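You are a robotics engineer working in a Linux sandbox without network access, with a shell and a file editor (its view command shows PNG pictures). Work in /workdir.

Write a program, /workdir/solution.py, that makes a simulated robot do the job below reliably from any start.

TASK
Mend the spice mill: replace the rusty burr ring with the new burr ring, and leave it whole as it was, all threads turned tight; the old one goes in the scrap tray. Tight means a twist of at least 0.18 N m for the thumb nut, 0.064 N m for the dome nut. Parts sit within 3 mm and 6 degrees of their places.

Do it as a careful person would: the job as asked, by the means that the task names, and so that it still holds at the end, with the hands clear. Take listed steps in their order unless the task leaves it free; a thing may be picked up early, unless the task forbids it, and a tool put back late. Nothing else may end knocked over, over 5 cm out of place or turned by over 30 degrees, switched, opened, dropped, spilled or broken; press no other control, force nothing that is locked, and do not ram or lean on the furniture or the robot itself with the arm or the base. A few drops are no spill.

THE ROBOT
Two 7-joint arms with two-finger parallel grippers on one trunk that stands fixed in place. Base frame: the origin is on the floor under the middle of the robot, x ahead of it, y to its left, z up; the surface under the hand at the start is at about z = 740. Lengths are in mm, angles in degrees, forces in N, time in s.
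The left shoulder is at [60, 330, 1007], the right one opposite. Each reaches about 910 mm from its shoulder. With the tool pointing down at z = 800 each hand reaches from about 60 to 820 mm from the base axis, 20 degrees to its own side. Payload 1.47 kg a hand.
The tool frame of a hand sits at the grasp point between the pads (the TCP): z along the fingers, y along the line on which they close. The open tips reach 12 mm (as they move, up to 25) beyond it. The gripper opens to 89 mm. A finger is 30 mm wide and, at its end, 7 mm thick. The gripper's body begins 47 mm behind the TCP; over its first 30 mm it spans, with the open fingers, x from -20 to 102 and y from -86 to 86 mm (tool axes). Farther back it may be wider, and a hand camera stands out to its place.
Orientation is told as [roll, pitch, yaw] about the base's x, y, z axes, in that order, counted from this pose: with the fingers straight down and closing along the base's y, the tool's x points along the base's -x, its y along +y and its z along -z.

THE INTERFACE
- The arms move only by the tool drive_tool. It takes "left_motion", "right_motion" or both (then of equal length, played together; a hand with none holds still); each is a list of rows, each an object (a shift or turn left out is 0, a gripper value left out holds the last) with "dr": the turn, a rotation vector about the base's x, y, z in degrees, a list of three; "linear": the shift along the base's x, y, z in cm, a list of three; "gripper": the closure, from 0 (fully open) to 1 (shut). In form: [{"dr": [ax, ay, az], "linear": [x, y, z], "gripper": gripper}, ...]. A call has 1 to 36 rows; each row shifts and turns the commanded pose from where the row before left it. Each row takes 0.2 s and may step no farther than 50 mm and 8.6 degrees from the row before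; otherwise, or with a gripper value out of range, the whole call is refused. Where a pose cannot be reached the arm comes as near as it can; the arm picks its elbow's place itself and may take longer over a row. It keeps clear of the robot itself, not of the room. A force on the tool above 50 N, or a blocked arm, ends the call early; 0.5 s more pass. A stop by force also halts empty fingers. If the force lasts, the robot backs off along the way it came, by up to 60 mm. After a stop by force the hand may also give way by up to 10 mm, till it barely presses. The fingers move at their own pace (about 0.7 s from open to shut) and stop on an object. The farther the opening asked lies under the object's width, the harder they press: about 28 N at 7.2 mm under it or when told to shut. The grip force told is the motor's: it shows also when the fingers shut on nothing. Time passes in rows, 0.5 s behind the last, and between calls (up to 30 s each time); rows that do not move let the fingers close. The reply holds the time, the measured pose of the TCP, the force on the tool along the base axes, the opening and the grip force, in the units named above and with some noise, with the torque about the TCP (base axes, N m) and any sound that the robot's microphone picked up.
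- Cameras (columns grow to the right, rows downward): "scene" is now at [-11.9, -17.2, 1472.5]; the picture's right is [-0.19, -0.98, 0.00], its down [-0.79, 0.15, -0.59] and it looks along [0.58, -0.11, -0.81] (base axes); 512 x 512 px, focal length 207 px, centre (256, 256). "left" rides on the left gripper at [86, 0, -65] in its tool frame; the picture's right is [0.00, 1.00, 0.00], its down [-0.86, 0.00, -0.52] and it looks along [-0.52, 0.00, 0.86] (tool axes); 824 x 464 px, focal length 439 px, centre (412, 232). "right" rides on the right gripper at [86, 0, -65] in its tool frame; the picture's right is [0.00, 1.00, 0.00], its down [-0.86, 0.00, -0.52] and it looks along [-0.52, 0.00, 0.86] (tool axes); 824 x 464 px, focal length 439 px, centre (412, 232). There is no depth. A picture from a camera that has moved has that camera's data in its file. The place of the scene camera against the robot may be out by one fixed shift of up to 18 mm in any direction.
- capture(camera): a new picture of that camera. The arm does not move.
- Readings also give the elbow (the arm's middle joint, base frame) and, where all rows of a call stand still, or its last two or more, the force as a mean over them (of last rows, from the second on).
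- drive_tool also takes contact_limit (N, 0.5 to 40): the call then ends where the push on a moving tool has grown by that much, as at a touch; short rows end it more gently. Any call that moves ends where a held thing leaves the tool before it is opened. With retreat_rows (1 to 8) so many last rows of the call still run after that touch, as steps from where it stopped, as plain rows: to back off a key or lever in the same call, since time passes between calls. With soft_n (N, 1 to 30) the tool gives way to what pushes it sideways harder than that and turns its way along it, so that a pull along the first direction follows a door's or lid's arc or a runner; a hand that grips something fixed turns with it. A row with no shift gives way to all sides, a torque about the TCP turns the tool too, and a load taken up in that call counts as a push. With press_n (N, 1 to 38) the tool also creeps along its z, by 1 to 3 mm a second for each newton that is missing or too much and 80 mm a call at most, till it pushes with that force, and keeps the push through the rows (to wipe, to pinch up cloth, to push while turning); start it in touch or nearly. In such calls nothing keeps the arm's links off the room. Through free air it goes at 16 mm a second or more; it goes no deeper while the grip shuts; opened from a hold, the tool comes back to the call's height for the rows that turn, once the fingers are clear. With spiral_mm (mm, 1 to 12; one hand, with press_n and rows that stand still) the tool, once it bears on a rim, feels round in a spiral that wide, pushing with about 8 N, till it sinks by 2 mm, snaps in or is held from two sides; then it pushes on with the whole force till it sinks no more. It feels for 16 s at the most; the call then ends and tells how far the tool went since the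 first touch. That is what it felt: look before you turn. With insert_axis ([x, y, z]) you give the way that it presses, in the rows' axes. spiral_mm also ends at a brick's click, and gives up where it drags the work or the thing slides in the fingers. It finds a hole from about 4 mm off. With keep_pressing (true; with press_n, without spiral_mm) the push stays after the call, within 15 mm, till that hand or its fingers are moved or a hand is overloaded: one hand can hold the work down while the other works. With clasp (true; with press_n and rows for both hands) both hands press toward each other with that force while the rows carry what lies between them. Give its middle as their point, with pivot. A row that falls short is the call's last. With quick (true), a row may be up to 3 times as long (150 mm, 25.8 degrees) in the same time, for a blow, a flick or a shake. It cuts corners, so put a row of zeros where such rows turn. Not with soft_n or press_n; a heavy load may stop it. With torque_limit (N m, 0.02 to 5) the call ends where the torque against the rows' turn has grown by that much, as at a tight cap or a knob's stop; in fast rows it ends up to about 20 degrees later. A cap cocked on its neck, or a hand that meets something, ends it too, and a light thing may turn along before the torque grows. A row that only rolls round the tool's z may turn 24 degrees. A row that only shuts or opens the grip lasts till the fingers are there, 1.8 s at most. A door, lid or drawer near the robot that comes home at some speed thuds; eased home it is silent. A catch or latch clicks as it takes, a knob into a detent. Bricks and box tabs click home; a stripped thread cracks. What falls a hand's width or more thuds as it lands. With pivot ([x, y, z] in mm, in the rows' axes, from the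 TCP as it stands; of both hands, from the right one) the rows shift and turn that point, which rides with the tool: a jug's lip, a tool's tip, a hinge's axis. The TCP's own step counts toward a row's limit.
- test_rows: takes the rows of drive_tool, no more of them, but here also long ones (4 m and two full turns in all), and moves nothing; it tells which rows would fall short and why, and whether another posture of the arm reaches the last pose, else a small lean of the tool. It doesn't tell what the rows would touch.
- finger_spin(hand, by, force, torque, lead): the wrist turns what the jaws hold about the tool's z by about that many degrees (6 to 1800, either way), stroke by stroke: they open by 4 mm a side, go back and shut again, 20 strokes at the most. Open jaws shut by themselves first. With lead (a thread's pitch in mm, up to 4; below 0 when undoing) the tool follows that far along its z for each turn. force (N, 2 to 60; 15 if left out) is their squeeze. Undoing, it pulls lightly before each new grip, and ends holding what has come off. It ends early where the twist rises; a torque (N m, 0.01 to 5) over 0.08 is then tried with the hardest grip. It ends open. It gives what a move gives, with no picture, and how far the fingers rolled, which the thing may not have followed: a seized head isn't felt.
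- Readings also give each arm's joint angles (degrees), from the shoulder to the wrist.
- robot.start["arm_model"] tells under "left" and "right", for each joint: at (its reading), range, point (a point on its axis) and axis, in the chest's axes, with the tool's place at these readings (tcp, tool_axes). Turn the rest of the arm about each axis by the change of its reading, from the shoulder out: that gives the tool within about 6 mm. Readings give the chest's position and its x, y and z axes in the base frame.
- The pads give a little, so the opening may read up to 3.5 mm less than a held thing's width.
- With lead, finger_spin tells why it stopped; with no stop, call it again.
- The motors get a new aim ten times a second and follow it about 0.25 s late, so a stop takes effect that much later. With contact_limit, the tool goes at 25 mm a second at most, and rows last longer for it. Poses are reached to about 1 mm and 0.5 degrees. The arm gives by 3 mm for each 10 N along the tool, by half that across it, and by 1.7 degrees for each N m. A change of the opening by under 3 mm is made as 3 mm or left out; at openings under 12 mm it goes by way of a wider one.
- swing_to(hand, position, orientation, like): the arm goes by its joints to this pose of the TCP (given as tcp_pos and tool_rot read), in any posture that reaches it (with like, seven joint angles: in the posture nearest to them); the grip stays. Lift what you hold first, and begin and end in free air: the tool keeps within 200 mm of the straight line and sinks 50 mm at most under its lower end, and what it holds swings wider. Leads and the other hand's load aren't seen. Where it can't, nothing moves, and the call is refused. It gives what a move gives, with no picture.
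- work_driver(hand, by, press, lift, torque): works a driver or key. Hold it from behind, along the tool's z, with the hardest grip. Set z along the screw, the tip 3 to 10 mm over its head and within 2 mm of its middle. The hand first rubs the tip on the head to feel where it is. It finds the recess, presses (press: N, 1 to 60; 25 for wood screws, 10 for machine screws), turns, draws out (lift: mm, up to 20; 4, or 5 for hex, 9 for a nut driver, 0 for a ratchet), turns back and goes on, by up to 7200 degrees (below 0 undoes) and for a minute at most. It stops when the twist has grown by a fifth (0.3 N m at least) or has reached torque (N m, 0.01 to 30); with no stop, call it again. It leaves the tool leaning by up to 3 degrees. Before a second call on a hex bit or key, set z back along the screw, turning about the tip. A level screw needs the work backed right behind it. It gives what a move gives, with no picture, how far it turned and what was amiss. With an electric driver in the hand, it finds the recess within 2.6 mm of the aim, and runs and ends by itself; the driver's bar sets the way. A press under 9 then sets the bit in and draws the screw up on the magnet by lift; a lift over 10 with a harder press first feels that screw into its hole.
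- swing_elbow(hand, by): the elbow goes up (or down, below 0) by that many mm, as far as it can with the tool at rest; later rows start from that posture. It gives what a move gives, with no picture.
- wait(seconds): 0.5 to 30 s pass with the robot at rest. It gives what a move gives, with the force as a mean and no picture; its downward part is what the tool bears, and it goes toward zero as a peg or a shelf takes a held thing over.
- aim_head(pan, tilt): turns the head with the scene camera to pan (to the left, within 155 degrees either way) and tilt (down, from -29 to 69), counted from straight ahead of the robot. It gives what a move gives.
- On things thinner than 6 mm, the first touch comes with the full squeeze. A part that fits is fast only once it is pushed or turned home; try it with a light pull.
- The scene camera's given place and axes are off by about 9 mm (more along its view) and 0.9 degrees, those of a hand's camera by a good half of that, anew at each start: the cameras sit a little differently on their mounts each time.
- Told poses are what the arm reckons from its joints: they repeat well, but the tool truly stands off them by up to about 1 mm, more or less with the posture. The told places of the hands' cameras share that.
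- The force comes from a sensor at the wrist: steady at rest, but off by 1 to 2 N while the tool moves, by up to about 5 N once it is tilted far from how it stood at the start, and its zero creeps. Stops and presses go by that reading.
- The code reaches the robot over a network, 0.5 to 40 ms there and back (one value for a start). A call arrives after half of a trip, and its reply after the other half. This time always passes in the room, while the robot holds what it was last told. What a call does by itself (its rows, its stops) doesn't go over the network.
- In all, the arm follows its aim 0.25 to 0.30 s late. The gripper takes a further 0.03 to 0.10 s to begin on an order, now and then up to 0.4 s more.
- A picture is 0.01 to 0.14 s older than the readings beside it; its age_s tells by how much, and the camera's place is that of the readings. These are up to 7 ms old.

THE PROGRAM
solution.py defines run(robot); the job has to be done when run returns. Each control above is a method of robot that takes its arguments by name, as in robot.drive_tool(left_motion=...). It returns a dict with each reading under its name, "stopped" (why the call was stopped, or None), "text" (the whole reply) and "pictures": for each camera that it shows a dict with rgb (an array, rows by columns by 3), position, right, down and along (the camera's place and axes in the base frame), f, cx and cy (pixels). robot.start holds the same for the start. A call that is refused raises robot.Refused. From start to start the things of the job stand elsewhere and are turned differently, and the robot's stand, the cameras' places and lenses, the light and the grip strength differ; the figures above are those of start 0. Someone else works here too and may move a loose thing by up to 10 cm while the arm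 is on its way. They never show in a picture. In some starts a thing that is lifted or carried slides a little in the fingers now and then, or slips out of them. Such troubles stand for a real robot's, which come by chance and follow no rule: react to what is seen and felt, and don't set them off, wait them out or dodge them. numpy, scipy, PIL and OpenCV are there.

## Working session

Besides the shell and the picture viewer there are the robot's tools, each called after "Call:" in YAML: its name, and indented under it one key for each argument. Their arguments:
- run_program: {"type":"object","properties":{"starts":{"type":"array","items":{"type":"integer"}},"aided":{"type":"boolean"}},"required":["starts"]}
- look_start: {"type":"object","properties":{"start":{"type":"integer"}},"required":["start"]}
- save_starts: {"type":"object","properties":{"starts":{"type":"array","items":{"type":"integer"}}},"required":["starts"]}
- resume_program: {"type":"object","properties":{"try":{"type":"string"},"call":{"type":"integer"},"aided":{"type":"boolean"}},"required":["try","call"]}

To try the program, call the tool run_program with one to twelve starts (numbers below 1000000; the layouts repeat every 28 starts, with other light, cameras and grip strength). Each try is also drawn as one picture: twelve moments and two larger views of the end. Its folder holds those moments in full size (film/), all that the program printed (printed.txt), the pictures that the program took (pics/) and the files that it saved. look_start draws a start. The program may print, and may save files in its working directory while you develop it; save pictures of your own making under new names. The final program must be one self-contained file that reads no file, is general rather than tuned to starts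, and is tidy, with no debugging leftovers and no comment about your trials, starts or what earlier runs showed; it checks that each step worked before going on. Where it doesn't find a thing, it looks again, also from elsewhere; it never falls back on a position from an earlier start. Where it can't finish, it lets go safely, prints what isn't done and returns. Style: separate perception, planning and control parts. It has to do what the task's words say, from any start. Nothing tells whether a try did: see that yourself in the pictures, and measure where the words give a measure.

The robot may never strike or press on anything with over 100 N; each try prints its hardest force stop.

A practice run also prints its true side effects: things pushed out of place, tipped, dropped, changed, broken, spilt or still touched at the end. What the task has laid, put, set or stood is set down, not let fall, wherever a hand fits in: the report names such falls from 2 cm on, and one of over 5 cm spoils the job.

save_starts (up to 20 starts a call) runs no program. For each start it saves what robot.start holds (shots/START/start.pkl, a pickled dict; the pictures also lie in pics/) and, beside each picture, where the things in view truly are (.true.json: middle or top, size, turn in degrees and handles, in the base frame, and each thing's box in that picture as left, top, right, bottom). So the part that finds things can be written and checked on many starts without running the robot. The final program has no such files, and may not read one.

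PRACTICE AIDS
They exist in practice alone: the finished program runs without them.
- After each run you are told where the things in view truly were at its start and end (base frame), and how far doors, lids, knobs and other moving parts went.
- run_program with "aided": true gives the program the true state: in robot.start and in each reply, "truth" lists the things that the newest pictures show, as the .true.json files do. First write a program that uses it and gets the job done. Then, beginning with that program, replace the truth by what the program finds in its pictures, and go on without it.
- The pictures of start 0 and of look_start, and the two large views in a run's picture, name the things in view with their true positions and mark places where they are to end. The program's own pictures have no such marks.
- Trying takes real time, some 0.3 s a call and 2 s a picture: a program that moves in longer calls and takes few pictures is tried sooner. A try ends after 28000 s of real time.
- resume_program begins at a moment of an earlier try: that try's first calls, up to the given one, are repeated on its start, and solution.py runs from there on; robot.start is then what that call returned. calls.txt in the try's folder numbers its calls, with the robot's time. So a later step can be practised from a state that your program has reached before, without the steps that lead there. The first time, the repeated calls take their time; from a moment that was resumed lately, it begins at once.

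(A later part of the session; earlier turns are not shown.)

```bash
cd /workdir; ls; ls src dev; wc -l src/*.py; cat build.sh; grep -n "0\.42\|0\.44" src/*.py
```

```text
__pycache__
build.sh
dev
pics
runs
shots
solution.py
src
start0
dev:
base.py
cache
cal10.npy
cal12.npy
cal13.npy
cal23.npy
cal24.npy
cal38.npy
cal41.npy
cal51.npy
cams0.pkl
cases.py
d.pkl
d2.pkl
d2.py
dimfit.py
dims.py
dump.py
e1.py
e10.py
e11.py
e12.py
e2.py
e3.py
e4.py
e5.py
e6.py
e7.py
e8.py
e9.py
ed.py
f.sh
f1.py
f2.py
f3.py
f4.py
fits
geo.py
h.py
j.py
l.py
lay.py
lay2.py
lg.py
ll
m0.png
m12.png
m16.png
m20.png
m24.png
m4.png
m8.png
mech.py
mont.py
moved.py
off.py
probe.py
rec.py
rp.py
show.py
src_021
src_022
src_023
t1.py
t10.py
t11.py
t12.py
t13.py
t14.py
t15.py
t16.py
t17.py
t18.py
t19.py
t2.py
t20.py
t21.py
t22.py
t23.py
t3.py
t4.py
t5.py
t6.py
t7.py
t8.py
t9.py
v.png
v2.png

src:
a_geometry.py
b_things.py
c_vision.py
d_scene.py
e_plan.py
f_control.py
g_job.py
   186 src/a_geometry.py
   229 src/b_things.py
   390 src/c_vision.py
   358 src/d_scene.py
   395 src/e_plan.py
   344 src/f_control.py
   503 src/g_job.py
  2405 total
#!/bin/bash
# build.sh [final | probe | replay FOLDER CALLS]
cd /workdir; cat src/*.py > solution.py
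if [ "$1" = replay ]; then echo "_REPLAY=('/workdir/runs/$2',$3)" >> solution.py; fi
if [ "$1" = drops ]; then echo "_DROPS=$2" >> solution.py; fi
if [ "$1" != final ]; then cat dev/probe.py >> solution.py; fi
python -m py_compile solution.py && wc -l solution.py
src/d_scene.py:296:        if seen.support < (0.42 if thing.fallen else 0.44):
src/d_scene.py:314:        if seen.support > 0.44:
src/d_scene.py:316:        return seen.support > 0.44
src/d_scene.py:336:        if seen.support < 0.42:
```

```bash
cd /workdir; cat src/d_scene.py
```

```text
# ======================================================================================
# Perception: what is known of the scene
# ======================================================================================

class TableMap:
    """Where the table round the mill is bare. One picture with an edge or another colour on a cell rules it out.

    For each cell it also tells how far it is from anything not bare (room), from anything bare or known
    (strangeness) and, at the least, from the table's edge (inland). A cell that lies behind something unknown,
    as seen from the mill, counts as strange too.
    """

    CELL = 4.0
    REACH = 560.0

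    def __init__(self, centre, views, things, blockers):
        self.centre, self.height = centre, centre[2]
        count = 2 * round(self.REACH / self.CELL) + 1
        self.cells = (centre + grid(*[(self.REACH, self.CELL)] * 2, (0, 1))).reshape(count, count, 3)
        self.near = np.linalg.norm(self.cells - centre, axis=2) < 150
        plain, marked = np.zeros((2, count, count), bool)
        for view in views:
            seen, rough = self.read(view, blockers(view))
            plain |= seen & ~rough
            marked |= seen & rough
        patches, _ = ndimage.label(ndimage.binary_opening(plain & ~marked, np.ones((3, 3))))
        self.bare = np.isin(patches, patches[self.near]) & (patches > 0)
        self.room = self.distance_from(~self.bare)
        covered = self.distance_from(self.tops(things) > self.height) < 24
        hull = cv2.convexHull(np.argwhere(self.bare | self.near & covered)[:, ::-1])
        self.inland = self.distance_from(cv2.fillConvexPoly(np.zeros((count, count), np.uint8), hull, 1) == 0)
        self.strangeness = self.strangeness_beyond(self.bare | covered)

    def strangeness_beyond(self, familiar):
        """The distance from the familiar cells, or most of the way from the mill that leads over others."""
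        count, middle = len(familiar), (len(familiar) // 2,) * 2
        foreign = (~ndimage.binary_fill_holes(familiar)).astype(np.float32)
        rays = cv2.warpPolar(foreign, (count, 1440), middle, count, cv2.WARP_FILL_OUTLIERS)
        crossed = cv2.warpPolar(np.cumsum(rays, 1), (count, count), middle, count, cv2.WARP_INVERSE_MAP)
        return np.maximum(self.distance_from(familiar), 0.75 * self.CELL * ndimage.median_filter(crossed, 3))

    def read(self, view, shapes):
        """The cells that a view shows, and those that don't look like bare table."""
        pixels = view.project(self.cells)
        rays = view.eye - self.cells
        seen = view.contains(pixels, 8) & (np.linalg.norm(rays, axis=2) < 2.2 * rays[..., 2])
        seen &= sample(view.silhouette(shapes, 9).astype(np.float32), pixels) == 0
        tones = cv2.GaussianBlur(view.tones, (0, 0), 1.2)
        steps = np.linalg.norm(np.dstack([cv2.Sobel(tones, -1, *order) / 4 for order in ((1, 0), (0, 1))]), axis=2)
        rough = sample(cv2.dilate(steps / view.contrast, np.ones((5, 5), np.uint8)), pixels) > 1.0
        colours = sample(tones, pixels)[..., 1:]
        usual = seen & self.near & ~rough
        if usual.sum() < 200:
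            return np.zeros_like(seen), rough
        return seen, rough | (np.linalg.norm(colours - np.median(colours[usual], 0), axis=2) > 0.1)

    def index(self, points):
        cells = np.round((points[..., :2] - self.cells[0, 0, :2]) / self.CELL).astype(int)
        return tuple(np.moveaxis(np.clip(cells, 0, len(self.cells) - 1), -1, 0))

    def distance_from(self, cells):
        return ndimage.distance_transform_edt(~cells) * self.CELL

    def tops(self, things):
        """For each cell, the height of the highest of the things on it."""
        tops = np.full(self.near.shape, self.height)
        for thing in things:
            points = apply(thing.pose, thing.shape.points)
            np.maximum.at(tops, self.index(points), points[:, 2])
        tops[[0, -1]] = tops[:, [0, -1]] = self.height
        return ndimage.maximum_filter(tops, 3)


def apart(points, places):
    """Tells for points whether, as seen from above, they keep off all of some places."""
    offsets = points[:, None, :2] - np.reshape(places, (-1, 3))[:, :2]
    return np.all(np.linalg.norm(offsets, axis=2) > 18, 1)


def stances(shape, period):
    """The turns about the upright that a search has to try."""
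    count = max(int(np.ceil(period / search_step(shape)[1])), 1)
    return [turn('z', period * k / count) for k in range(count)]


class Hunt:
    """A search for a part that may lie anyhow: on the table, in the tray, on the mill or on its own base."""

    def __init__(self, scene, part, views, shunned):
        self.scene, self.part, self.views, self.shunned = scene, part, views, shunned
        self.others = scene.blockers(views[0], part)
        self.screens = scene.blockers(views[0], part, scene.spindle, *scene.studs)
        self.known_edges = [view.outlines(self.others) for view in views]

    def over_mill(self, points):
        return np.abs(apply(inverse(self.scene.mill.pose), points)[:, :2]).max(1) < 68

    def over_table(self, points):
        table = self.scene.table
        return (table.strangeness[table.index(points)] < 16) & ~self.over_mill(points)

    def telling(self, view, spots):
        """Which spots a view shows in the part's colour."""
        likely = apart(spots, self.shunned) & (self.part.colour.seen_at(view, spots) if self.part.colour else True)
        likely[likely] = view.shows(spots[likely], self.screens)
        return likely

    def possible(self, frame):
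        scene, spot = self.scene, apply(frame, [self.part.mark])
        lowest = apply(frame, self.part.shape.corners)[:, 2].min()
        on_table = self.over_table(spot)[0] and lowest > scene.table.height - 3
        on_mill = spot[0, 2] > scene.mill.pose[2, 3] - 3 and self.over_mill(frame[None, :3, 3])[0]
        return (on_table or on_mill) and apart(spot, self.shunned)[0]

    def rated(self, seen):
        """A sighting rated by the edges that no known thing accounts for, and by the colour at its mark."""
        traces = [Trace(view, self.part.shape, seen.pose, self.others) for view in self.views]
        support = np.concatenate([trace.support(seen.pose)[sample(edges, trace.pixels(seen.pose)[0]) < 0.5]
                                  for trace, edges in zip(traces, self.known_edges)])
        spot = apply(seen.pose, [self.part.mark])
        odd = np.mean([view.shows(spot, self.screens)[0] and not self.telling(view, spot)[0] for view in self.views])
        return seen._replace(support=float((1 - 0.25 * odd) * support.sum() / (len(support) + 30)))

    def best(self, sightings):
        return best_of(self.rated(seen) for seen in sightings if seen.points > 60 and self.possible(seen.pose))

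    def on_level(self, centre, reach, over):
        """Sightings of the part in each of its lies, with its mark over a square of a level plane."""
        part, sightings = self.part, []
        for lie in part.lies:
            lying = part.resting(lie)
            x, y, z = apply(lying, part.mark)
            family = [yaw @ shift(-x, -y) @ lying for yaw in stances(part.shape, part.period if abs(lie[2, 2]) > 0.9 else 360)]
            sightings += search(self.views, part.shape, family, centre, reach, self.others,
                                lambda view, points: over(points) & self.telling(view, points + z * UP), self.known_edges)
        return sightings

    def leaning(self, guesses):
        """The best sighting in any attitude, with the mark near where one of the guesses has it."""
        part, views, others = self.part, self.views, self.others
        place = apply(best_of(guesses).pose, part.mark)
        frames = [upright(place, yaw) @ lie @ pose(-part.mark) for lie in part.lies for yaw in range(0, 360, 3)]
        best = self.best([*guesses, *tumble(views, part.shape, frames, place, 13, 3.0, others)])
        for frame in [seen.pose for seen in (*guesses, best)]:
            best = self.best([best, *tumble(views, part.shape, [frame] * 80, apply(frame, part.mark), 4, 1.5, others)])
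        return best

    def run(self, centre, reach, hint):
        """The best sighting round a centre; one that leans has to be clearly better than one that lies level."""
        scene, part = self.scene, self.part
        top = apply(scene.mill.pose, [0, 0, PLATE * scene.hopper.mounted])
        sightings = self.on_level(np.array([*centre[:2], scene.table.height]), reach, self.over_table)
        if np.linalg.norm((centre - top)[:2]) < reach + 100:
            sightings += self.on_level(np.array([*centre[:2], top[2]]), reach, self.over_mill)
            sightings.append(scene.see_on_base(part, self.views))
        level = self.best(sightings)
        hinted = self.best([] if hint is None else [fit(self.views, part.shape, hint, LOOSE, self.others)])
        guesses = [seen for seen in (level, hinted) if seen.points]
        leaning = self.leaning(guesses) if guesses else level
        return leaning if leaning.support > level.support + 0.04 else level


class Scene:
    """The things of the job and where they were last seen."""

    def __init__(self, hands):
        self.hands = hands
        self.table = None
        self.mill = Thing('spice mill', BOX, 180)
        self.spindle = Thing('spindle', SPINDLE, 60)
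        self.studs = [Thing('stud', STUD, 0) for _ in STUDS]
        self.tray = Thing('scrap tray', TRAY, 180)
        self.old_ring, self.new_ring = (
            Part(f'{age} burr ring', RING, 60, self.mill, height=-SOCKET_DEPTH, depth=SOCKET_DEPTH, rise=112, girth=44,
                 grips=ring_grips(40, 48), spare_grips=ring_grips(0, 14, 21, 25, 29), lies=lies, handles=RING_HANDLES)
            for age, lies in (('rusty', ANY_SIDE[:3]), ('new', ANY_SIDE)))
        self.hopper = Part('hopper', HOPPER, 180, self.mill, height=0, depth=43, rise=102, girth=22,
                           grips=[shift(z=81) @ attitude(yaw) for yaw in (0, 180)], spare_grips=[],
                           lies=HOPPER_LIES, handles=HOPPER_HANDLES)
        self.crank = Part('crank', CRANK, 360, self.spindle, height=BOSS_TOP, depth=19, rise=36, girth=14,
                          grips=[shift(-30, 0, 26.5) @ attitude(180)],
                          spare_grips=[shift(x, 0, 26.5) @ attitude(yaw) for x in (-26, -44) for yaw in (0, 180)],
                          lies=CRANK_LIES, handles=CRANK_HANDLES)
        self.crank.perches = CRANK_PERCHES
        self.thumb_nuts = [Nut('thumb nut', THUMB_NUT, stud, height=PLATE, depth=14, girth=25, waist=9, lies=ANY_SIDE,
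                               turns=6.0, span=72, tight=0.18, firm=0.28) for stud in self.studs]
        self.dome_nut = Nut('dome nut', DOME_NUT, self.spindle, height=BOSS_TOP + HUB_HEIGHT, depth=12, girth=24, waist=7,
                            lies=ANY_SIDE, turns=6.5, span=240, tight=0.064, firm=0.17)
        self.parts = [self.dome_nut, self.crank, *self.thumb_nuts, self.hopper, self.old_ring, self.new_ring]

    def things(self, *left_out):
        things = [self.mill, self.spindle, *self.studs, self.tray, *self.parts]
        return [thing for thing in things if thing.known and thing not in left_out]

    def other_hand(self, hand):
        return self.hands[1 - self.hands.index(hand)]

    def blockers(self, view, *left_out):
        """The shapes that may hide something in a view."""
        hands = [hand for hand in self.hands if hand.camera is not view.camera]
        return [thing.shape.placed(thing.pose) for thing in self.things(*left_out) + hands]

    def body(self):
        """The things that make up the mill's rigid body at present, and their shape in the mill's frame."""
        things = [self.mill, *self.studs, *(part for part in (self.hopper, *self.thumb_nuts) if part.mounted)]
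        shapes = [thing.shape.placed(inverse(self.mill.pose) @ thing.pose) for thing in things]
        return things, sum(shapes[1:], shapes[0])

    def assume_whole_mill(self, frame):
        self.mill.put(frame)
        self.spindle.put(frame, self.mill)
        for stud, place in zip(self.studs, STUDS):
            stud.put(frame @ shift(*place), self.mill)
        for part in (self.old_ring, self.hopper, *self.thumb_nuts, self.dome_nut):
            part.put(part.seat, part.base)

    def find_mill(self, view, centre):
        """Searches a view for the mill; its place is good only to the error of the camera."""
        things, shape = self.body()
        level = np.array([*centre[:2], self.mill.pose[2, 3]])
        yaws = [turn('z', yaw_of(self.mill.pose) - 90) @ stance for stance in stances(shape, 180)]
        seen = best_of(search([view], shape, yaws, level, 350))
        if seen.support > 0.38:
            self.mill.put(seen.pose)
        return seen.support > 0.38

    def calibrate(self, views):
        """Finds a camera's error and the mill's pose from views of the mill from all round."""
        things, shape = self.body()
        camera, results = views[0].camera, []
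        for quarter in (0, 90):
            camera.error = np.eye(4)
            seen = calibrate(views, shape, self.mill.pose @ turn('z', quarter), self.blockers(views[0], *things))
            results.append((seen, camera.error))
            if self.crank.known:
                break
        seen, error = max(results, key=lambda result: result[0].support)
        camera.calibrated = seen.support > 0.45
        camera.error = error if camera.calibrated else np.eye(4)
        if camera.calibrated:
            self.mill.put(seen.pose)
        return camera.calibrated

    def see_on_base(self, part, views):
        """Looks for a part on its base: seated or, if it may have fallen, in any of its perches and at any height."""
        perches, play = (part.perches, part.depth / 2) if part.fallen else (part.perches[:1], 0)
        frames = [part.seat @ turn('z', yaw) @ perch for yaw in range(0, part.period or 1, 4) for perch in perches]
        guesses = likeliest(views, part.shape, frames, grid((0, 1), (0, 1), (play, 2)) + play * UP, 1.8, 3)
        spread = freedom((3, 3, 3), (3, 5, 8)) if part.fallen else freedom((1, 1, 1), (0, 4, 5))
        others = self.blockers(views[0], part)
        return best_of(fit(views, part.shape, guess, spread, others, reaches=(10, 7, 5, 3, 2, 2)) for guess in guesses)

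    def find_crank(self, views):
        """Finds which way the crank points on the spindle, and how it sags."""
        seen = self.see_on_base(self.crank, views)
        if seen.support > 0.45:
            self.crank.put(seen.pose, self.spindle)
            self.crank.fallen = False
        return seen.support > 0.45

    def map_table(self, views):
        self.table = TableMap(apply(self.mill.pose, [0, 0, -BOX_HEIGHT]), views, self.things(), self.blockers)

    def learn_colours(self, views):
        """Notes the colours of the small parts, whose outlines alone are easily mistaken."""
        for part in (self.dome_nut, self.crank, *self.thumb_nuts):
            part.colour = Colour(views, apply(part.pose, part.mark), self.blockers(views[0], part, self.spindle, *self.studs))

    def rivals(self, part):
        """The places of other parts that could be taken for this one."""
        return [other.centre for other in self.things(part, self.hopper)
                if other in self.parts and (other.shape is part.shape or not other.carrier)]

    def seek(self, thing, views, centre, reach, shunned=(), hint=None):
        """The best sighting of a thing round a centre, but off the shunned places."""
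        shunned, table = [*shunned, *self.rivals(thing)], self.table
        if thing.fallen:
            return Hunt(self, thing, views, shunned).run(centre, reach, hint)
        free = (table.tops(self.things(thing)) < table.height + 10) & (table.distance_from(table.bare) < 90)
        family = [stance @ shift(*-thing.mark[:2]) for stance in stances(thing.shape, thing.period)]
        sightings = search(views, thing.shape, family, np.array([*centre[:2], table.height]), reach,
                           self.blockers(views[0], thing),
                           lambda view, points: free[table.index(points)] & apart(points, shunned))
        sightings = sorted((seen for seen in sightings if seen.points > 60), key=lambda seen: -seen.support)
        places = {tuple(seen.pose[:2, 3] // 10): seen for seen in sightings[:12][::-1]}
        return best_of(self.polish(thing, seen, views) for seen in places.values())

    def polish(self, thing, seen, views):
        pivot = pose(apply(seen.pose, thing.shape.middle))
        return polish(views, thing.shape, seen, thing.swing, pivot, LEVEL, self.blockers(views[0], thing))

    def find(self, thing, views, centre, reach, hint=None):
        seen = self.seek(thing, views, centre, reach, hint=hint)
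        if seen.support < (0.42 if thing.fallen else 0.44):
            return False
        thing.put(seen.pose)
        if thing.fallen:
            self.judge_fall(thing)
        return True

    def judge_fall(self, part):
        """Tells from a fallen part's pose whether it is upright after all, and whether it is on its base."""
        x, y, z = apply(inverse(part.seat), part.pose[:3, 3])
        if tilt_of(part.pose) < 32 and np.hypot(x, y) < 12 and -3 < z < part.depth + 3:
            part.put(part.pose, part.base)
        part.fallen = tilt_of(part.pose) > 10 and not part.mounted

    def refit(self, thing, view):
        """Looks for a loose thing near its known place."""
        swing = 12 if thing.period or thing.fallen else 0
        seen = self.polish(thing, fit_nearby(view, thing.shape, thing.pose, 10, swing, self.blockers(view, thing)), [view])
        if seen.support > 0.44:
            thing.put(seen.pose)
        return seen.support > 0.44

    def refit_mill(self, view):
        """Looks for the mill near its known place; a view that shows too little of it changes nothing."""
        things, shape = self.body()
        others, spread = self.blockers(view, *things), freedom((4, 4, 1), (0, 0, 1))
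        seen = fit_nearby(view, shape, self.mill.pose, 6, 0, others, spread)
        if seen.points < 130:
            return True
        seen = polish([view], shape, seen, 4, seen.pose, spread, others)
        if seen.support > 0.36:
            self.mill.put(seen.pose)
        return seen.support > 0.36

    def refit_spindle(self, view):
        """Looks for the bare spindle, which may stand a little off the mill's axis, and for the turn of its hexagon."""
        others = self.blockers(view, self.spindle)
        seen = fit_nearby(view, SPINDLE, self.spindle.pose, 6, 0, others, freedom((3, 3, 0), (0, 0, 0)))
        if seen.points < 60:
            return True
        if seen.support < 0.42:
            return False
        others.append(SPINDLE_THREAD.placed(seen.pose))
        shank = best_of(fit([view], SHANK, seen.pose @ turn('z', yaw), freedom((1, 1, 0.5), (0, 0, 6)), others,
                            reaches=(3, 2, 2, 2)) for yaw in range(-30, 30, 6))
        yaw = yaw_of(shank.pose if shank.support > 0.45 else seen.pose)
        self.spindle.put(upright(seen.pose[:3, 3], yaw), self.mill)
        return True

    def refit_held(self, part, view):
        """Looks whether a held part has slid or swung between the pads; the hopper's round boss may also turn there."""
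        others = self.blockers(view, part)
        seen = fit_in_hand(view, part.shape, part.pose, others)
        if part is self.hopper:
            seen = polish([view], part.shape, seen, part.swing, seen.pose, SNUG, others)
        if seen.support > 0.45 and (distance(seen.pose, part.pose) > 1.5 or angle_between(seen.pose, part.pose) > 3):
            part.put(seen.pose, part.carrier)

    def see_on_seat(self, part, view):
        """Looks how high over its seat a part stands, and how it is turned."""
        shifts, others = grid((0, 1), (0, 1), (10, 1)) + 10 * UP, self.blockers(view, part)
        seen = fit_among(view, part.shape, part.pose, [part.pose], shifts, SNUG, others)
        return polish([view], part.shape, seen, part.swing, seen.pose, SNUG, others)
```

```bash
cd /workdir; cat src/g_job.py
```

```text
# ======================================================================================
# The job
# ======================================================================================

Step = collections.namedtuple('Step', 'name action')


class Job:
    """The steps of the repair. Each picks up from the present state, so that it can be tried again."""

    TRIES = 10

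    def __init__(self, robot):
        rig = Rig(robot)
        self.hands = [Hand(rig, 'left'), Hand(rig, 'right')]
        self.scene = scene = Scene(self.hands)
        self.planner = Planner(scene)
        self.holder = self.last_looker = None
        self.crank_yaw = 0.0
        upper_parts = [scene.dome_nut, scene.crank, *scene.thumb_nuts, scene.hopper]
        self.steps = [Step('look over the mill and the table', self.survey),
                      *map(self.taking_off, [*upper_parts, scene.old_ring]),
                      *map(self.putting_on, [scene.new_ring, *reversed(upper_parts)]),
                      Step('clear the hands', self.clear_hands)]

    def taking_off(self, part):
        return Step(f'take off the {part.name}', functools.partial(self.take_off, part))

    def putting_on(self, part):
        return Step(f'put on the {part.name}', functools.partial(self.put_on, part))

    def run(self):
        failures = collections.Counter()
        while self.steps and failures[self.steps[0]] < self.TRIES:
            step = self.steps[0]
            if self.attempt(step):
                self.steps.remove(step)
            else:
                failures[step] += 1
        if not self.steps:
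            print('The mill is mended, and the rusty ring is in the scrap tray.')
            return
        for _ in range(2):
            self.attempt(Step('let go safely', self.let_go))
        print('Not done:', '; '.join(step.name for step in self.steps))

    def attempt(self, step):
        try:
            for hand in self.free_hands():
                hand.loosen()
            step.action()
        except (Trouble, self.hands[0].rig.robot.Refused) as trouble:
            print(f'Trying to {step.name}: {trouble}.')
            return False
        return True

    # ---- moving about

    def travel(self, hand, goal, gap=None):
        if hand.flipped:
            hand.swing_home()
        hand.follow(self.planner.route(hand, goal, hand.gap if gap is None else gap), gap)

    def send_home(self, hand):
        if not hand.at(hand.arm.home, 10):
            self.travel(hand, hand.arm.home)

    def employ(self, hand):
        """Makes room for a hand, and sees to it that its camera is calibrated."""
        for other in self.hands:
            if other is not hand and other is not self.holder:
                self.send_home(other)
        if not hand.camera.calibrated:
            self.calibrate(hand)
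        return hand

    def free_hands(self):
        return [hand for hand in self.hands if hand is not self.holder]

    # ---- looking

    def survey(self):
        hand, scene = self.hands[0], self.scene
        for each in reversed(self.hands):
            each.set_gap(FULL_GAP)
            each.swing_home()
        scene.assume_whole_mill(shift(600, 0, TABLE_HEIGHT + BOX_HEIGHT))
        views = [self.find_mill(hand)]
        scene.map_table([])
        round_views = self.calibrate(hand)
        if not scene.find_crank(round_views):
            raise Trouble('the crank was not seen')
        self.crank_yaw = yaw_of(scene.crank.pose) - yaw_of(scene.mill.pose)
        scene.learn_colours(round_views)
        centre = scene.mill.pose[:3, 3]
        views += round_views + self.look_round(hand, centre - [170, 0, BOX_HEIGHT], (260, 100))
        scene.map_table(views)
        for thing in (scene.tray, scene.new_ring):
            if not scene.find(thing, views, centre, 350):
                views += self.search_for(hand, thing, centre)
        scene.map_table(views)
        self.planner.share_work()

    def find_mill(self, hand):
        """Looks down from high above till the mill is in view."""
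        for x, y in ((470, 70), (470, -120), (470, 260), (330, 70), (600, 70)):
            hand.go(hand.arm.within_reach(hand.arm.facing([x, y, 1120], 50)), slack=10)
            hand.ease()
            view = hand.look()
            if self.scene.find_mill(view, [x + 130, y]):
                return view
        raise Trouble('the mill was not seen')

    def calibrate(self, hand):
        views = []
        for tool in self.planner.views_round_mill(hand):
            self.travel(hand, tool, FULL_GAP)
            views.append(hand.look())
        if not self.scene.calibrate(views):
            self.regain_mill(hand)
            raise Trouble('the mill was not where it had been seen')
        self.last_looker = hand
        return views

    def look_round(self, hand, place, rolls, height=250):
        views = []
        for tool in self.planner.lookouts(hand, place, rolls, height):
            self.travel(hand, tool, None if hand.load else FULL_GAP)
            views.append(hand.look())
        return views

    def look_closely(self, hand, thing, place):
        return self.look_round(hand, place, (90, 180, 270), max(110, 3 * thing.shape.radius))

    def search_for(self, hand, thing, centre):
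        """Looks for a loose thing from more and more sides of a place, then from close by; returns the views."""
        scene, views, shunned = self.scene, [], []
        thing.lost = True
        for offset in ((0, 0), (-150, 0), (150, 0), (0, 120), (0, -90)):
            views += self.look_round(hand, np.array([*(centre[:2] + offset), scene.table.height]), (100, 220))
            for _ in range(2 if views else 0):
                guess = scene.seek(thing, views[-4:], centre, 350, shunned)
                if guess.support < 0.32:
                    break
                place = apply(guess.pose, thing.mark)
                close = self.look_closely(hand, thing, place)
                if close and scene.find(thing, close, place, 25, guess.pose):
                    return views + close
                shunned.append(place)
        thing.fallen = isinstance(thing, Part) and not thing.fallen
        raise Trouble(f'the {thing.name} was not found')

    def recover(self, part):
        """Finds a part that has fallen or was moved, and stands it upright."""
        for _ in range(16):
            if not (part.lost or part.fallen):
                return
            if self.holder:
                self.back_off_crank(self.holder)
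                self.scene.crank.fallen = True
            if part.lost or part.mounted:
                self.search_for(self.employ(self.hands[0]), part, part.centre)
            else:
                self.turn_over(part)
        raise Trouble(f'the {part.name} could not be stood upright')

    def turn_over(self, part):
        """Takes a fallen part up and leaves it in the open, as upright as the hand can turn it."""
        if part.carrier is None:
            part.lost = True
            choice = self.planner.grip_to_turn_over(part)
            part.lost = False
            self.pick_up(part, choice)
        self.park(part.carrier, part)
        part.lost = True

    def regain_mill(self, hand):
        hand.go(hand.arm.within_reach(raised(hand.aim, 1120 - hand.aim[2, 3])), slack=10)
        self.find_mill(hand)

    def check_mill(self, hand):
        """Looks at the mill from where the hand is, and from another side if that fails."""
        scene, start = self.scene, hand.aim.copy()
        view = hand.look()
        if not scene.refit_mill(view):
            self.travel(hand, hand.arm.within_reach(self.planner.views_round_mill(hand)[1] @ shift(z=-60)))
            if not scene.refit_mill(hand.look()):
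                self.regain_mill(hand)
                raise Trouble('the mill was not where it had been seen')
            self.travel(hand, start)
        self.last_looker = hand
        return view

    # ---- holding the crank, so that the spindle stands still

    def steady_crank(self):
        """Has one hand hold the crank's knob, once the other has seen where that is."""
        hand, views = self.employ(self.planner.worker), []
        for tool in self.planner.views_round_mill(hand)[3::-1]:
            self.travel(hand, tool, FULL_GAP)
            views.append(self.check_mill(hand))
            if self.scene.find_crank(views):
                self.send_home(hand)
                return self.hold_crank(self.scene.other_hand(hand))
        raise Trouble('the crank was not seen')

    def hold_crank(self, hand):
        tool = cheapest(self.planner.holds(hand), 'hold the crank').tool
        self.travel(hand, tool @ shift(z=-70), 50)
        if hand.feel_to(tool, 5, 0) > 4 or not hand.close_on([24], 6):
            self.back_off_crank(hand)
            raise Trouble('the knob of the crank was not between the fingers')
        self.holder = hand

    def back_off_crank(self, hand):
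        hand.set_gap(50)
        hand.go(hand.aim @ shift(z=-70), 20, slack=5)
        self.holder = None
        self.send_home(hand)

    # ---- taking parts off

    def take_off(self, part):
        self.recover(part)
        if part.mounted:
            self.free(part)
        if part.carrier is None:
            self.pick_up(part, self.grip_on_table(part))
        if part is self.scene.old_ring:
            self.scrap(part.carrier, part)
        else:
            self.park(part.carrier, part)

    def free(self, part):
        """Takes a part off the mill and lifts it clear."""
        scene, planner = self.scene, self.planner
        if part is scene.dome_nut and not self.holder:
            self.steady_crank()
        if isinstance(part, Nut):
            hand, height = self.employ(planner.hands_for(part)[0]), self.height_of(part)
            start = self.close_on_mill(hand, part, lambda: planner.stroke_end(hand, part, -1, height))
            Strokes(hand, part, start, 1, np.clip(part.turns - height, 0, part.turns)).undo()
        else:
            _, hand, grip = planner.grip_on_mill(part)
            self.close_on_mill(self.employ(hand), part, lambda: part.pose @ grip)
            if self.holder:
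                self.back_off_crank(self.holder)
            hand.take(part)
            if tilt_of(part.pose) > 6:
                hand.feel_to(upright(part.pose[:3, 3] + UP, yaw_of(part.pose)) @ inverse(part.local), 8, 0)
        if not hand.lift(part.rise - self.height_of(part), 20):
            hand.feel_to(raised(hand.aim, -self.height_of(part)), 5, 20)
            hand.release(part.pose, part.base)
            raise Trouble(f'the {part.name} caught on the mill')

    @staticmethod
    def height_of(part):
        return part.pose[2, 3] - part.seat[2, 3]

    def close_on_mill(self, hand, part, grip_pose):
        """Looks at the mill from over a mounted part, then grips the part; returns the tool's pose."""
        self.travel(hand, raised(grip_pose(), HOVER), part.opening)
        self.check_mill(hand)
        tool = hand.arm.within_reach(grip_pose(), 4)
        hand.go(hand.arm.within_reach(raised(tool, HOVER - 10)))
        hand.tare()
        if hand.feel_to(tool, 5, 6) > 2.5 or not hand.close_on(part.widths):
            hand.set_gap(part.opening)
            raise Trouble(f'the {part.name} was not between the fingers')
        return tool

    def set_down(self, hand, tool, carrier=None):
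        """Lowers the held part till it stands, and lets go; keeps hold if it doesn't land where it should."""
        part = hand.load
        hand.go(hand.arm.within_reach(raised(tool, HOVER - 15)))
        short = hand.feel_to(raised(tool, -8), 3, 16)
        if not 1 < short < 15:
            hand.go(hand.arm.within_reach(raised(tool, HOVER)), 15, slack=3)
            return False
        hand.release(tool @ part.local, carrier)
        hand.go(hand.arm.within_reach(raised(tool, HOVER)), 15, slack=3)
        return True

    def park(self, hand, part):
        shunned = []
        for _ in range(3):
            spot = self.planner.parking(hand, part, inverse(part.local), self.planner.reserved(part), shunned)
            tool = cheapest([spot], f'put the {part.name} down').tool
            place = tool @ part.local
            self.travel(hand, raised(tool, HOVER))
            self.scene.refit_held(part, hand.look())
            if self.set_down(hand, place @ inverse(part.local)):
                return
            shunned.append(place[:3, 3])
        raise Trouble(f'the {part.name} found no footing on the table')

    def scrap(self, hand, ring):
        scene, tray = self.scene, self.scene.tray
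        if tray.lost:
            self.search_for(hand, tray, tray.centre)
        tool = cheapest(self.planner.tray_spots(hand, inverse(ring.local)), 'reach the tray').tool
        place = inverse(tray.pose) @ tool @ ring.local
        self.travel(hand, raised(tool, HOVER + 15))
        view = hand.look()
        scene.refit_held(ring, view)
        if not scene.refit(tray, view):
            tray.lost = True
            raise Trouble('the tray was not where it had been seen')
        if not self.set_down(hand, tray.pose @ place @ inverse(ring.local)):
            raise Trouble('the ring found no footing in the tray')

    # ---- putting parts on

    def grip_on_table(self, part, onward=False):
        """Chooses a grip on a loose part; one that none of its grips can get at is dealt with as if it had fallen."""
        try:
            return self.planner.grip_on_table(part, onward)
        except Trouble:
            part.fallen = True
            raise

    def pick_up(self, part, choice):
        """Takes a loose part up with a chosen hand and grip, after a look at whether it is still there."""
        _, hand, grip = choice
        self.travel(self.employ(hand), raised(part.pose @ grip, HOVER), part.opening)
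        if not self.scene.refit(part, hand.look()):
            part.lost = part.fallen = True
            raise Trouble(f'the {part.name} was not where it had been seen')
        tool = part.pose @ grip
        hand.go(hand.arm.within_reach(raised(tool, HOVER - 10)))
        if hand.feel_to(tool, 5, 6) > 2.5 or not hand.close_on(part.widths):
            hand.set_gap(part.opening)
            self.planner.failed_grips.append(tool)
            part.lost = part.fallen = True
            raise Trouble(f'the {part.name} was not between the fingers')
        hand.take(part)
        hand.go(hand.arm.within_reach(raised(tool, HOVER / 2)), 8, slack=3)

    def put_on(self, part):
        scene = self.scene
        self.recover(part)
        if part is scene.dome_nut and (part.mounted or not self.holder):
            self.steps[:0] = [self.taking_off(part), self.putting_on(scene.crank)]
            raise Trouble('the crank has to be seated anew, as it sags while nothing holds it')
        if part.mounted:
            self.free(part)
        for _ in range(3):
            if part.carrier is None:
                self.fetch(part)
            if part.well_held:
                break
            self.lay_aside(part.carrier, part)
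        else:
            raise Trouble(f'found no good grip on the {part.name}')
        hand = part.carrier
        self.insert(hand, part)
        if isinstance(part, Nut):
            self.screw_down(hand, part)
        else:
            if part is scene.crank:
                self.bring_crank_round(hand)
            hand.release(upright(part.seat[:3, 3], yaw_of(part.pose)), part.base)
        hand.go(hand.arm.within_reach(raised(hand.aim, HOVER)), 15, slack=3)
        self.check_seat(hand, part)

    def fetch(self, part):
        """Takes a part up with a hand that has seen, with nothing in it, where the part is to go."""
        scene, choice = self.scene, self.grip_on_table(part, onward=True)
        hand = self.employ(choice.hand)
        if part in (scene.new_ring, scene.crank) or (part is scene.hopper and hand is not self.last_looker):
            above = pose(apply(scene.mill.pose, [0, 0, 128])) @ attitude(yaw_of(scene.mill.pose) + 180)
            self.travel(hand, above, 50)
            if not scene.refit_spindle(self.check_mill(hand)):
                raise Trouble('the spindle was not seen standing in the mill')
        self.pick_up(part, choice)

    def lay_aside(self, hand, part):
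        """Puts a part down for a better grip; for the ring there is room on the mill's box."""
        if part is not self.scene.new_ring:
            return self.park(hand, part)
        mill, tool = self.scene.mill, self.planner.ledge(hand, inverse(part.local))
        place = inverse(mill.pose) @ tool @ part.local
        self.travel(hand, raised(tool, HOVER))
        self.scene.refit_held(part, self.check_mill(hand))
        if not self.set_down(hand, mill.pose @ place @ inverse(part.local)):
            raise Trouble('the ring found no footing on the box')

    def seat_pose(self, hand, part):
        """The tool's pose with the held part where it is to be brought: on its seat, or where its thread begins."""
        scene, grip = self.scene, inverse(part.local)
        if isinstance(part, Nut):
            start = self.planner.stroke_end(hand, part, 1)
            frame = raised(part.seat, part.turns)
            return frame @ turn('z', yaw_of(start) - yaw_of(frame @ grip)) @ grip
        if part is scene.crank:
            wanted = yaw_of(scene.mill.pose) + self.crank_yaw
            return min(alike(part.seat, 60), key=lambda frame: abs(wrap(yaw_of(frame) - wanted))) @ grip
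        return cheapest((Choice(self.planner.effort(hand, frame @ grip, part.rise)
                                + 0.3 * (part is scene.hopper and angle_between(frame, part.seat) > 90), hand, frame @ grip)
                         for frame in alike(part.seat, part.period)), f'bring the {part.name} to the mill').tool

    def insert(self, hand, part):
        """Lowers the held part onto the mill, feeling for its way where it sticks."""
        scene = self.scene
        rise = part.rise - (part.turns if isinstance(part, Nut) else 0)
        self.travel(hand, raised(self.seat_pose(hand, part), rise))
        view = hand.look()
        scene.refit_held(part, view)
        if not part.well_held:
            raise Trouble(f'the {part.name} has slid in the fingers')
        if not scene.refit_mill(view):
            self.check_mill(hand)
        if part.base is scene.spindle:
            scene.refit_spindle(view)
        tool = self.seat_pose(hand, part)
        offset = (scene.spindle.pose - scene.mill.pose)[:3, 3] * (part is scene.new_ring)
        hand.go(hand.arm.within_reach(pose(offset) @ raised(tool, rise), 4), 10)
        hand.tare()
        if not self.sink(hand, part, tool):
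            hand.lift(rise - (hand.pose - tool)[2, 3], 20)
            raise Trouble(f'the {part.name} did not go onto its seat')

    def sink(self, hand, part, tool):
        def left():
            return (hand.pose - tool)[2, 3]

        hand.feel_to(raised(tool, -4), 3, part.depth + 8)
        for width in (3, 4, 5):
            if left() < 2.5:
                break
            hand.spiral(width)
            if part is self.scene.crank and 2.5 <= left() < 9:
                self.feel_for_hexagon(hand, left)
        return left() < 2.5

    def feel_for_hexagon(self, hand, left):
        """Swings the crank to and fro on the spindle's hexagon, bearing on it lightly, till it drops."""
        axis = pose(self.scene.crank.pose[:3, 3])
        for angle in (6, -12, 18, -24, 30, -36):
            goal = axis @ turn('z', angle) @ inverse(axis) @ hand.aim
            hand.drive(hand.rows(hand.aim, goal, 1) + [STILL], press_n=3, insert_axis=[0, 0, -1])
            if left() < 2.5:
                return

    def bring_crank_round(self, hand):
        """Turns the crank and the spindle back to where the crank pointed, and hands the knob to the other hand."""
        scene = self.scene
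        axis = pose(scene.crank.pose[:3, 3])
        angle = wrap(yaw_of(scene.mill.pose) + self.crank_yaw - yaw_of(scene.crank.pose))
        if abs(angle) > 4:
            hand.circle(axis, angle, 3)
        self.hold_crank(scene.other_hand(hand))

    def screw_down(self, hand, nut):
        """Starts the nut on its thread as it is held, then takes it by its middle and turns it home."""
        hand.load = None
        nut.put(raised(nut.seat, nut.turns / 2), nut.base)
        hand.circle(nut.seat, -60, 7)
        start = hand.arm.within_reach(self.planner.stroke_end(hand, nut, 1, nut.turns), 4)
        strokes = Strokes(hand, nut, start, -1, nut.turns)
        twist = strokes.do_up()
        hand.set_gap(nut.opening)
        if strokes.turns < nut.turns - 0.8:
            raise Trouble(f'the {nut.name} jammed after {strokes.turns:.1f} turns')
        nut.put(nut.seat, nut.base)
        print(f'The {nut.name} is tight at {twist:.2f} N m after {strokes.turns:.1f} turns.')

    def check_seat(self, hand, part):
        """Makes sure by eye, from more sides if need be, that a part sits in its place."""
        scene, view = self.scene, self.check_mill(hand)
        seen = scene.see_on_seat(part, view)
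        if seen.support < 0.45:
            seen = best_of(scene.see_on_seat(part, other) for other in self.look_closely(hand, part, part.centre))
        if seen.support < 0.45:
            part.lost = part.fallen = True
            raise Trouble(f'the {part.name} was not seen on its seat')
        askew = part is scene.hopper and abs(wrap(yaw_of(seen.pose) - yaw_of(part.seat), part.period)) > 3.5
        if askew or seen.pose[2, 3] - part.seat[2, 3] > 2.8:
            part.put(seen.pose, part.base)
            raise Trouble(f'the {part.name} does not sit in its place')
        if part is scene.new_ring:
            scene.refit_spindle(view)

    # ---- the end

    def clear_hands(self):
        for hand in self.free_hands():
            self.send_home(hand)
        if self.holder:
            self.back_off_crank(self.holder)

    def let_go(self):
        for hand in self.hands:
            if hand.load:
                self.park(hand, hand.load)
        if self.scene.table:
            self.clear_hands()


def run(robot):
    Job(robot).run()
```

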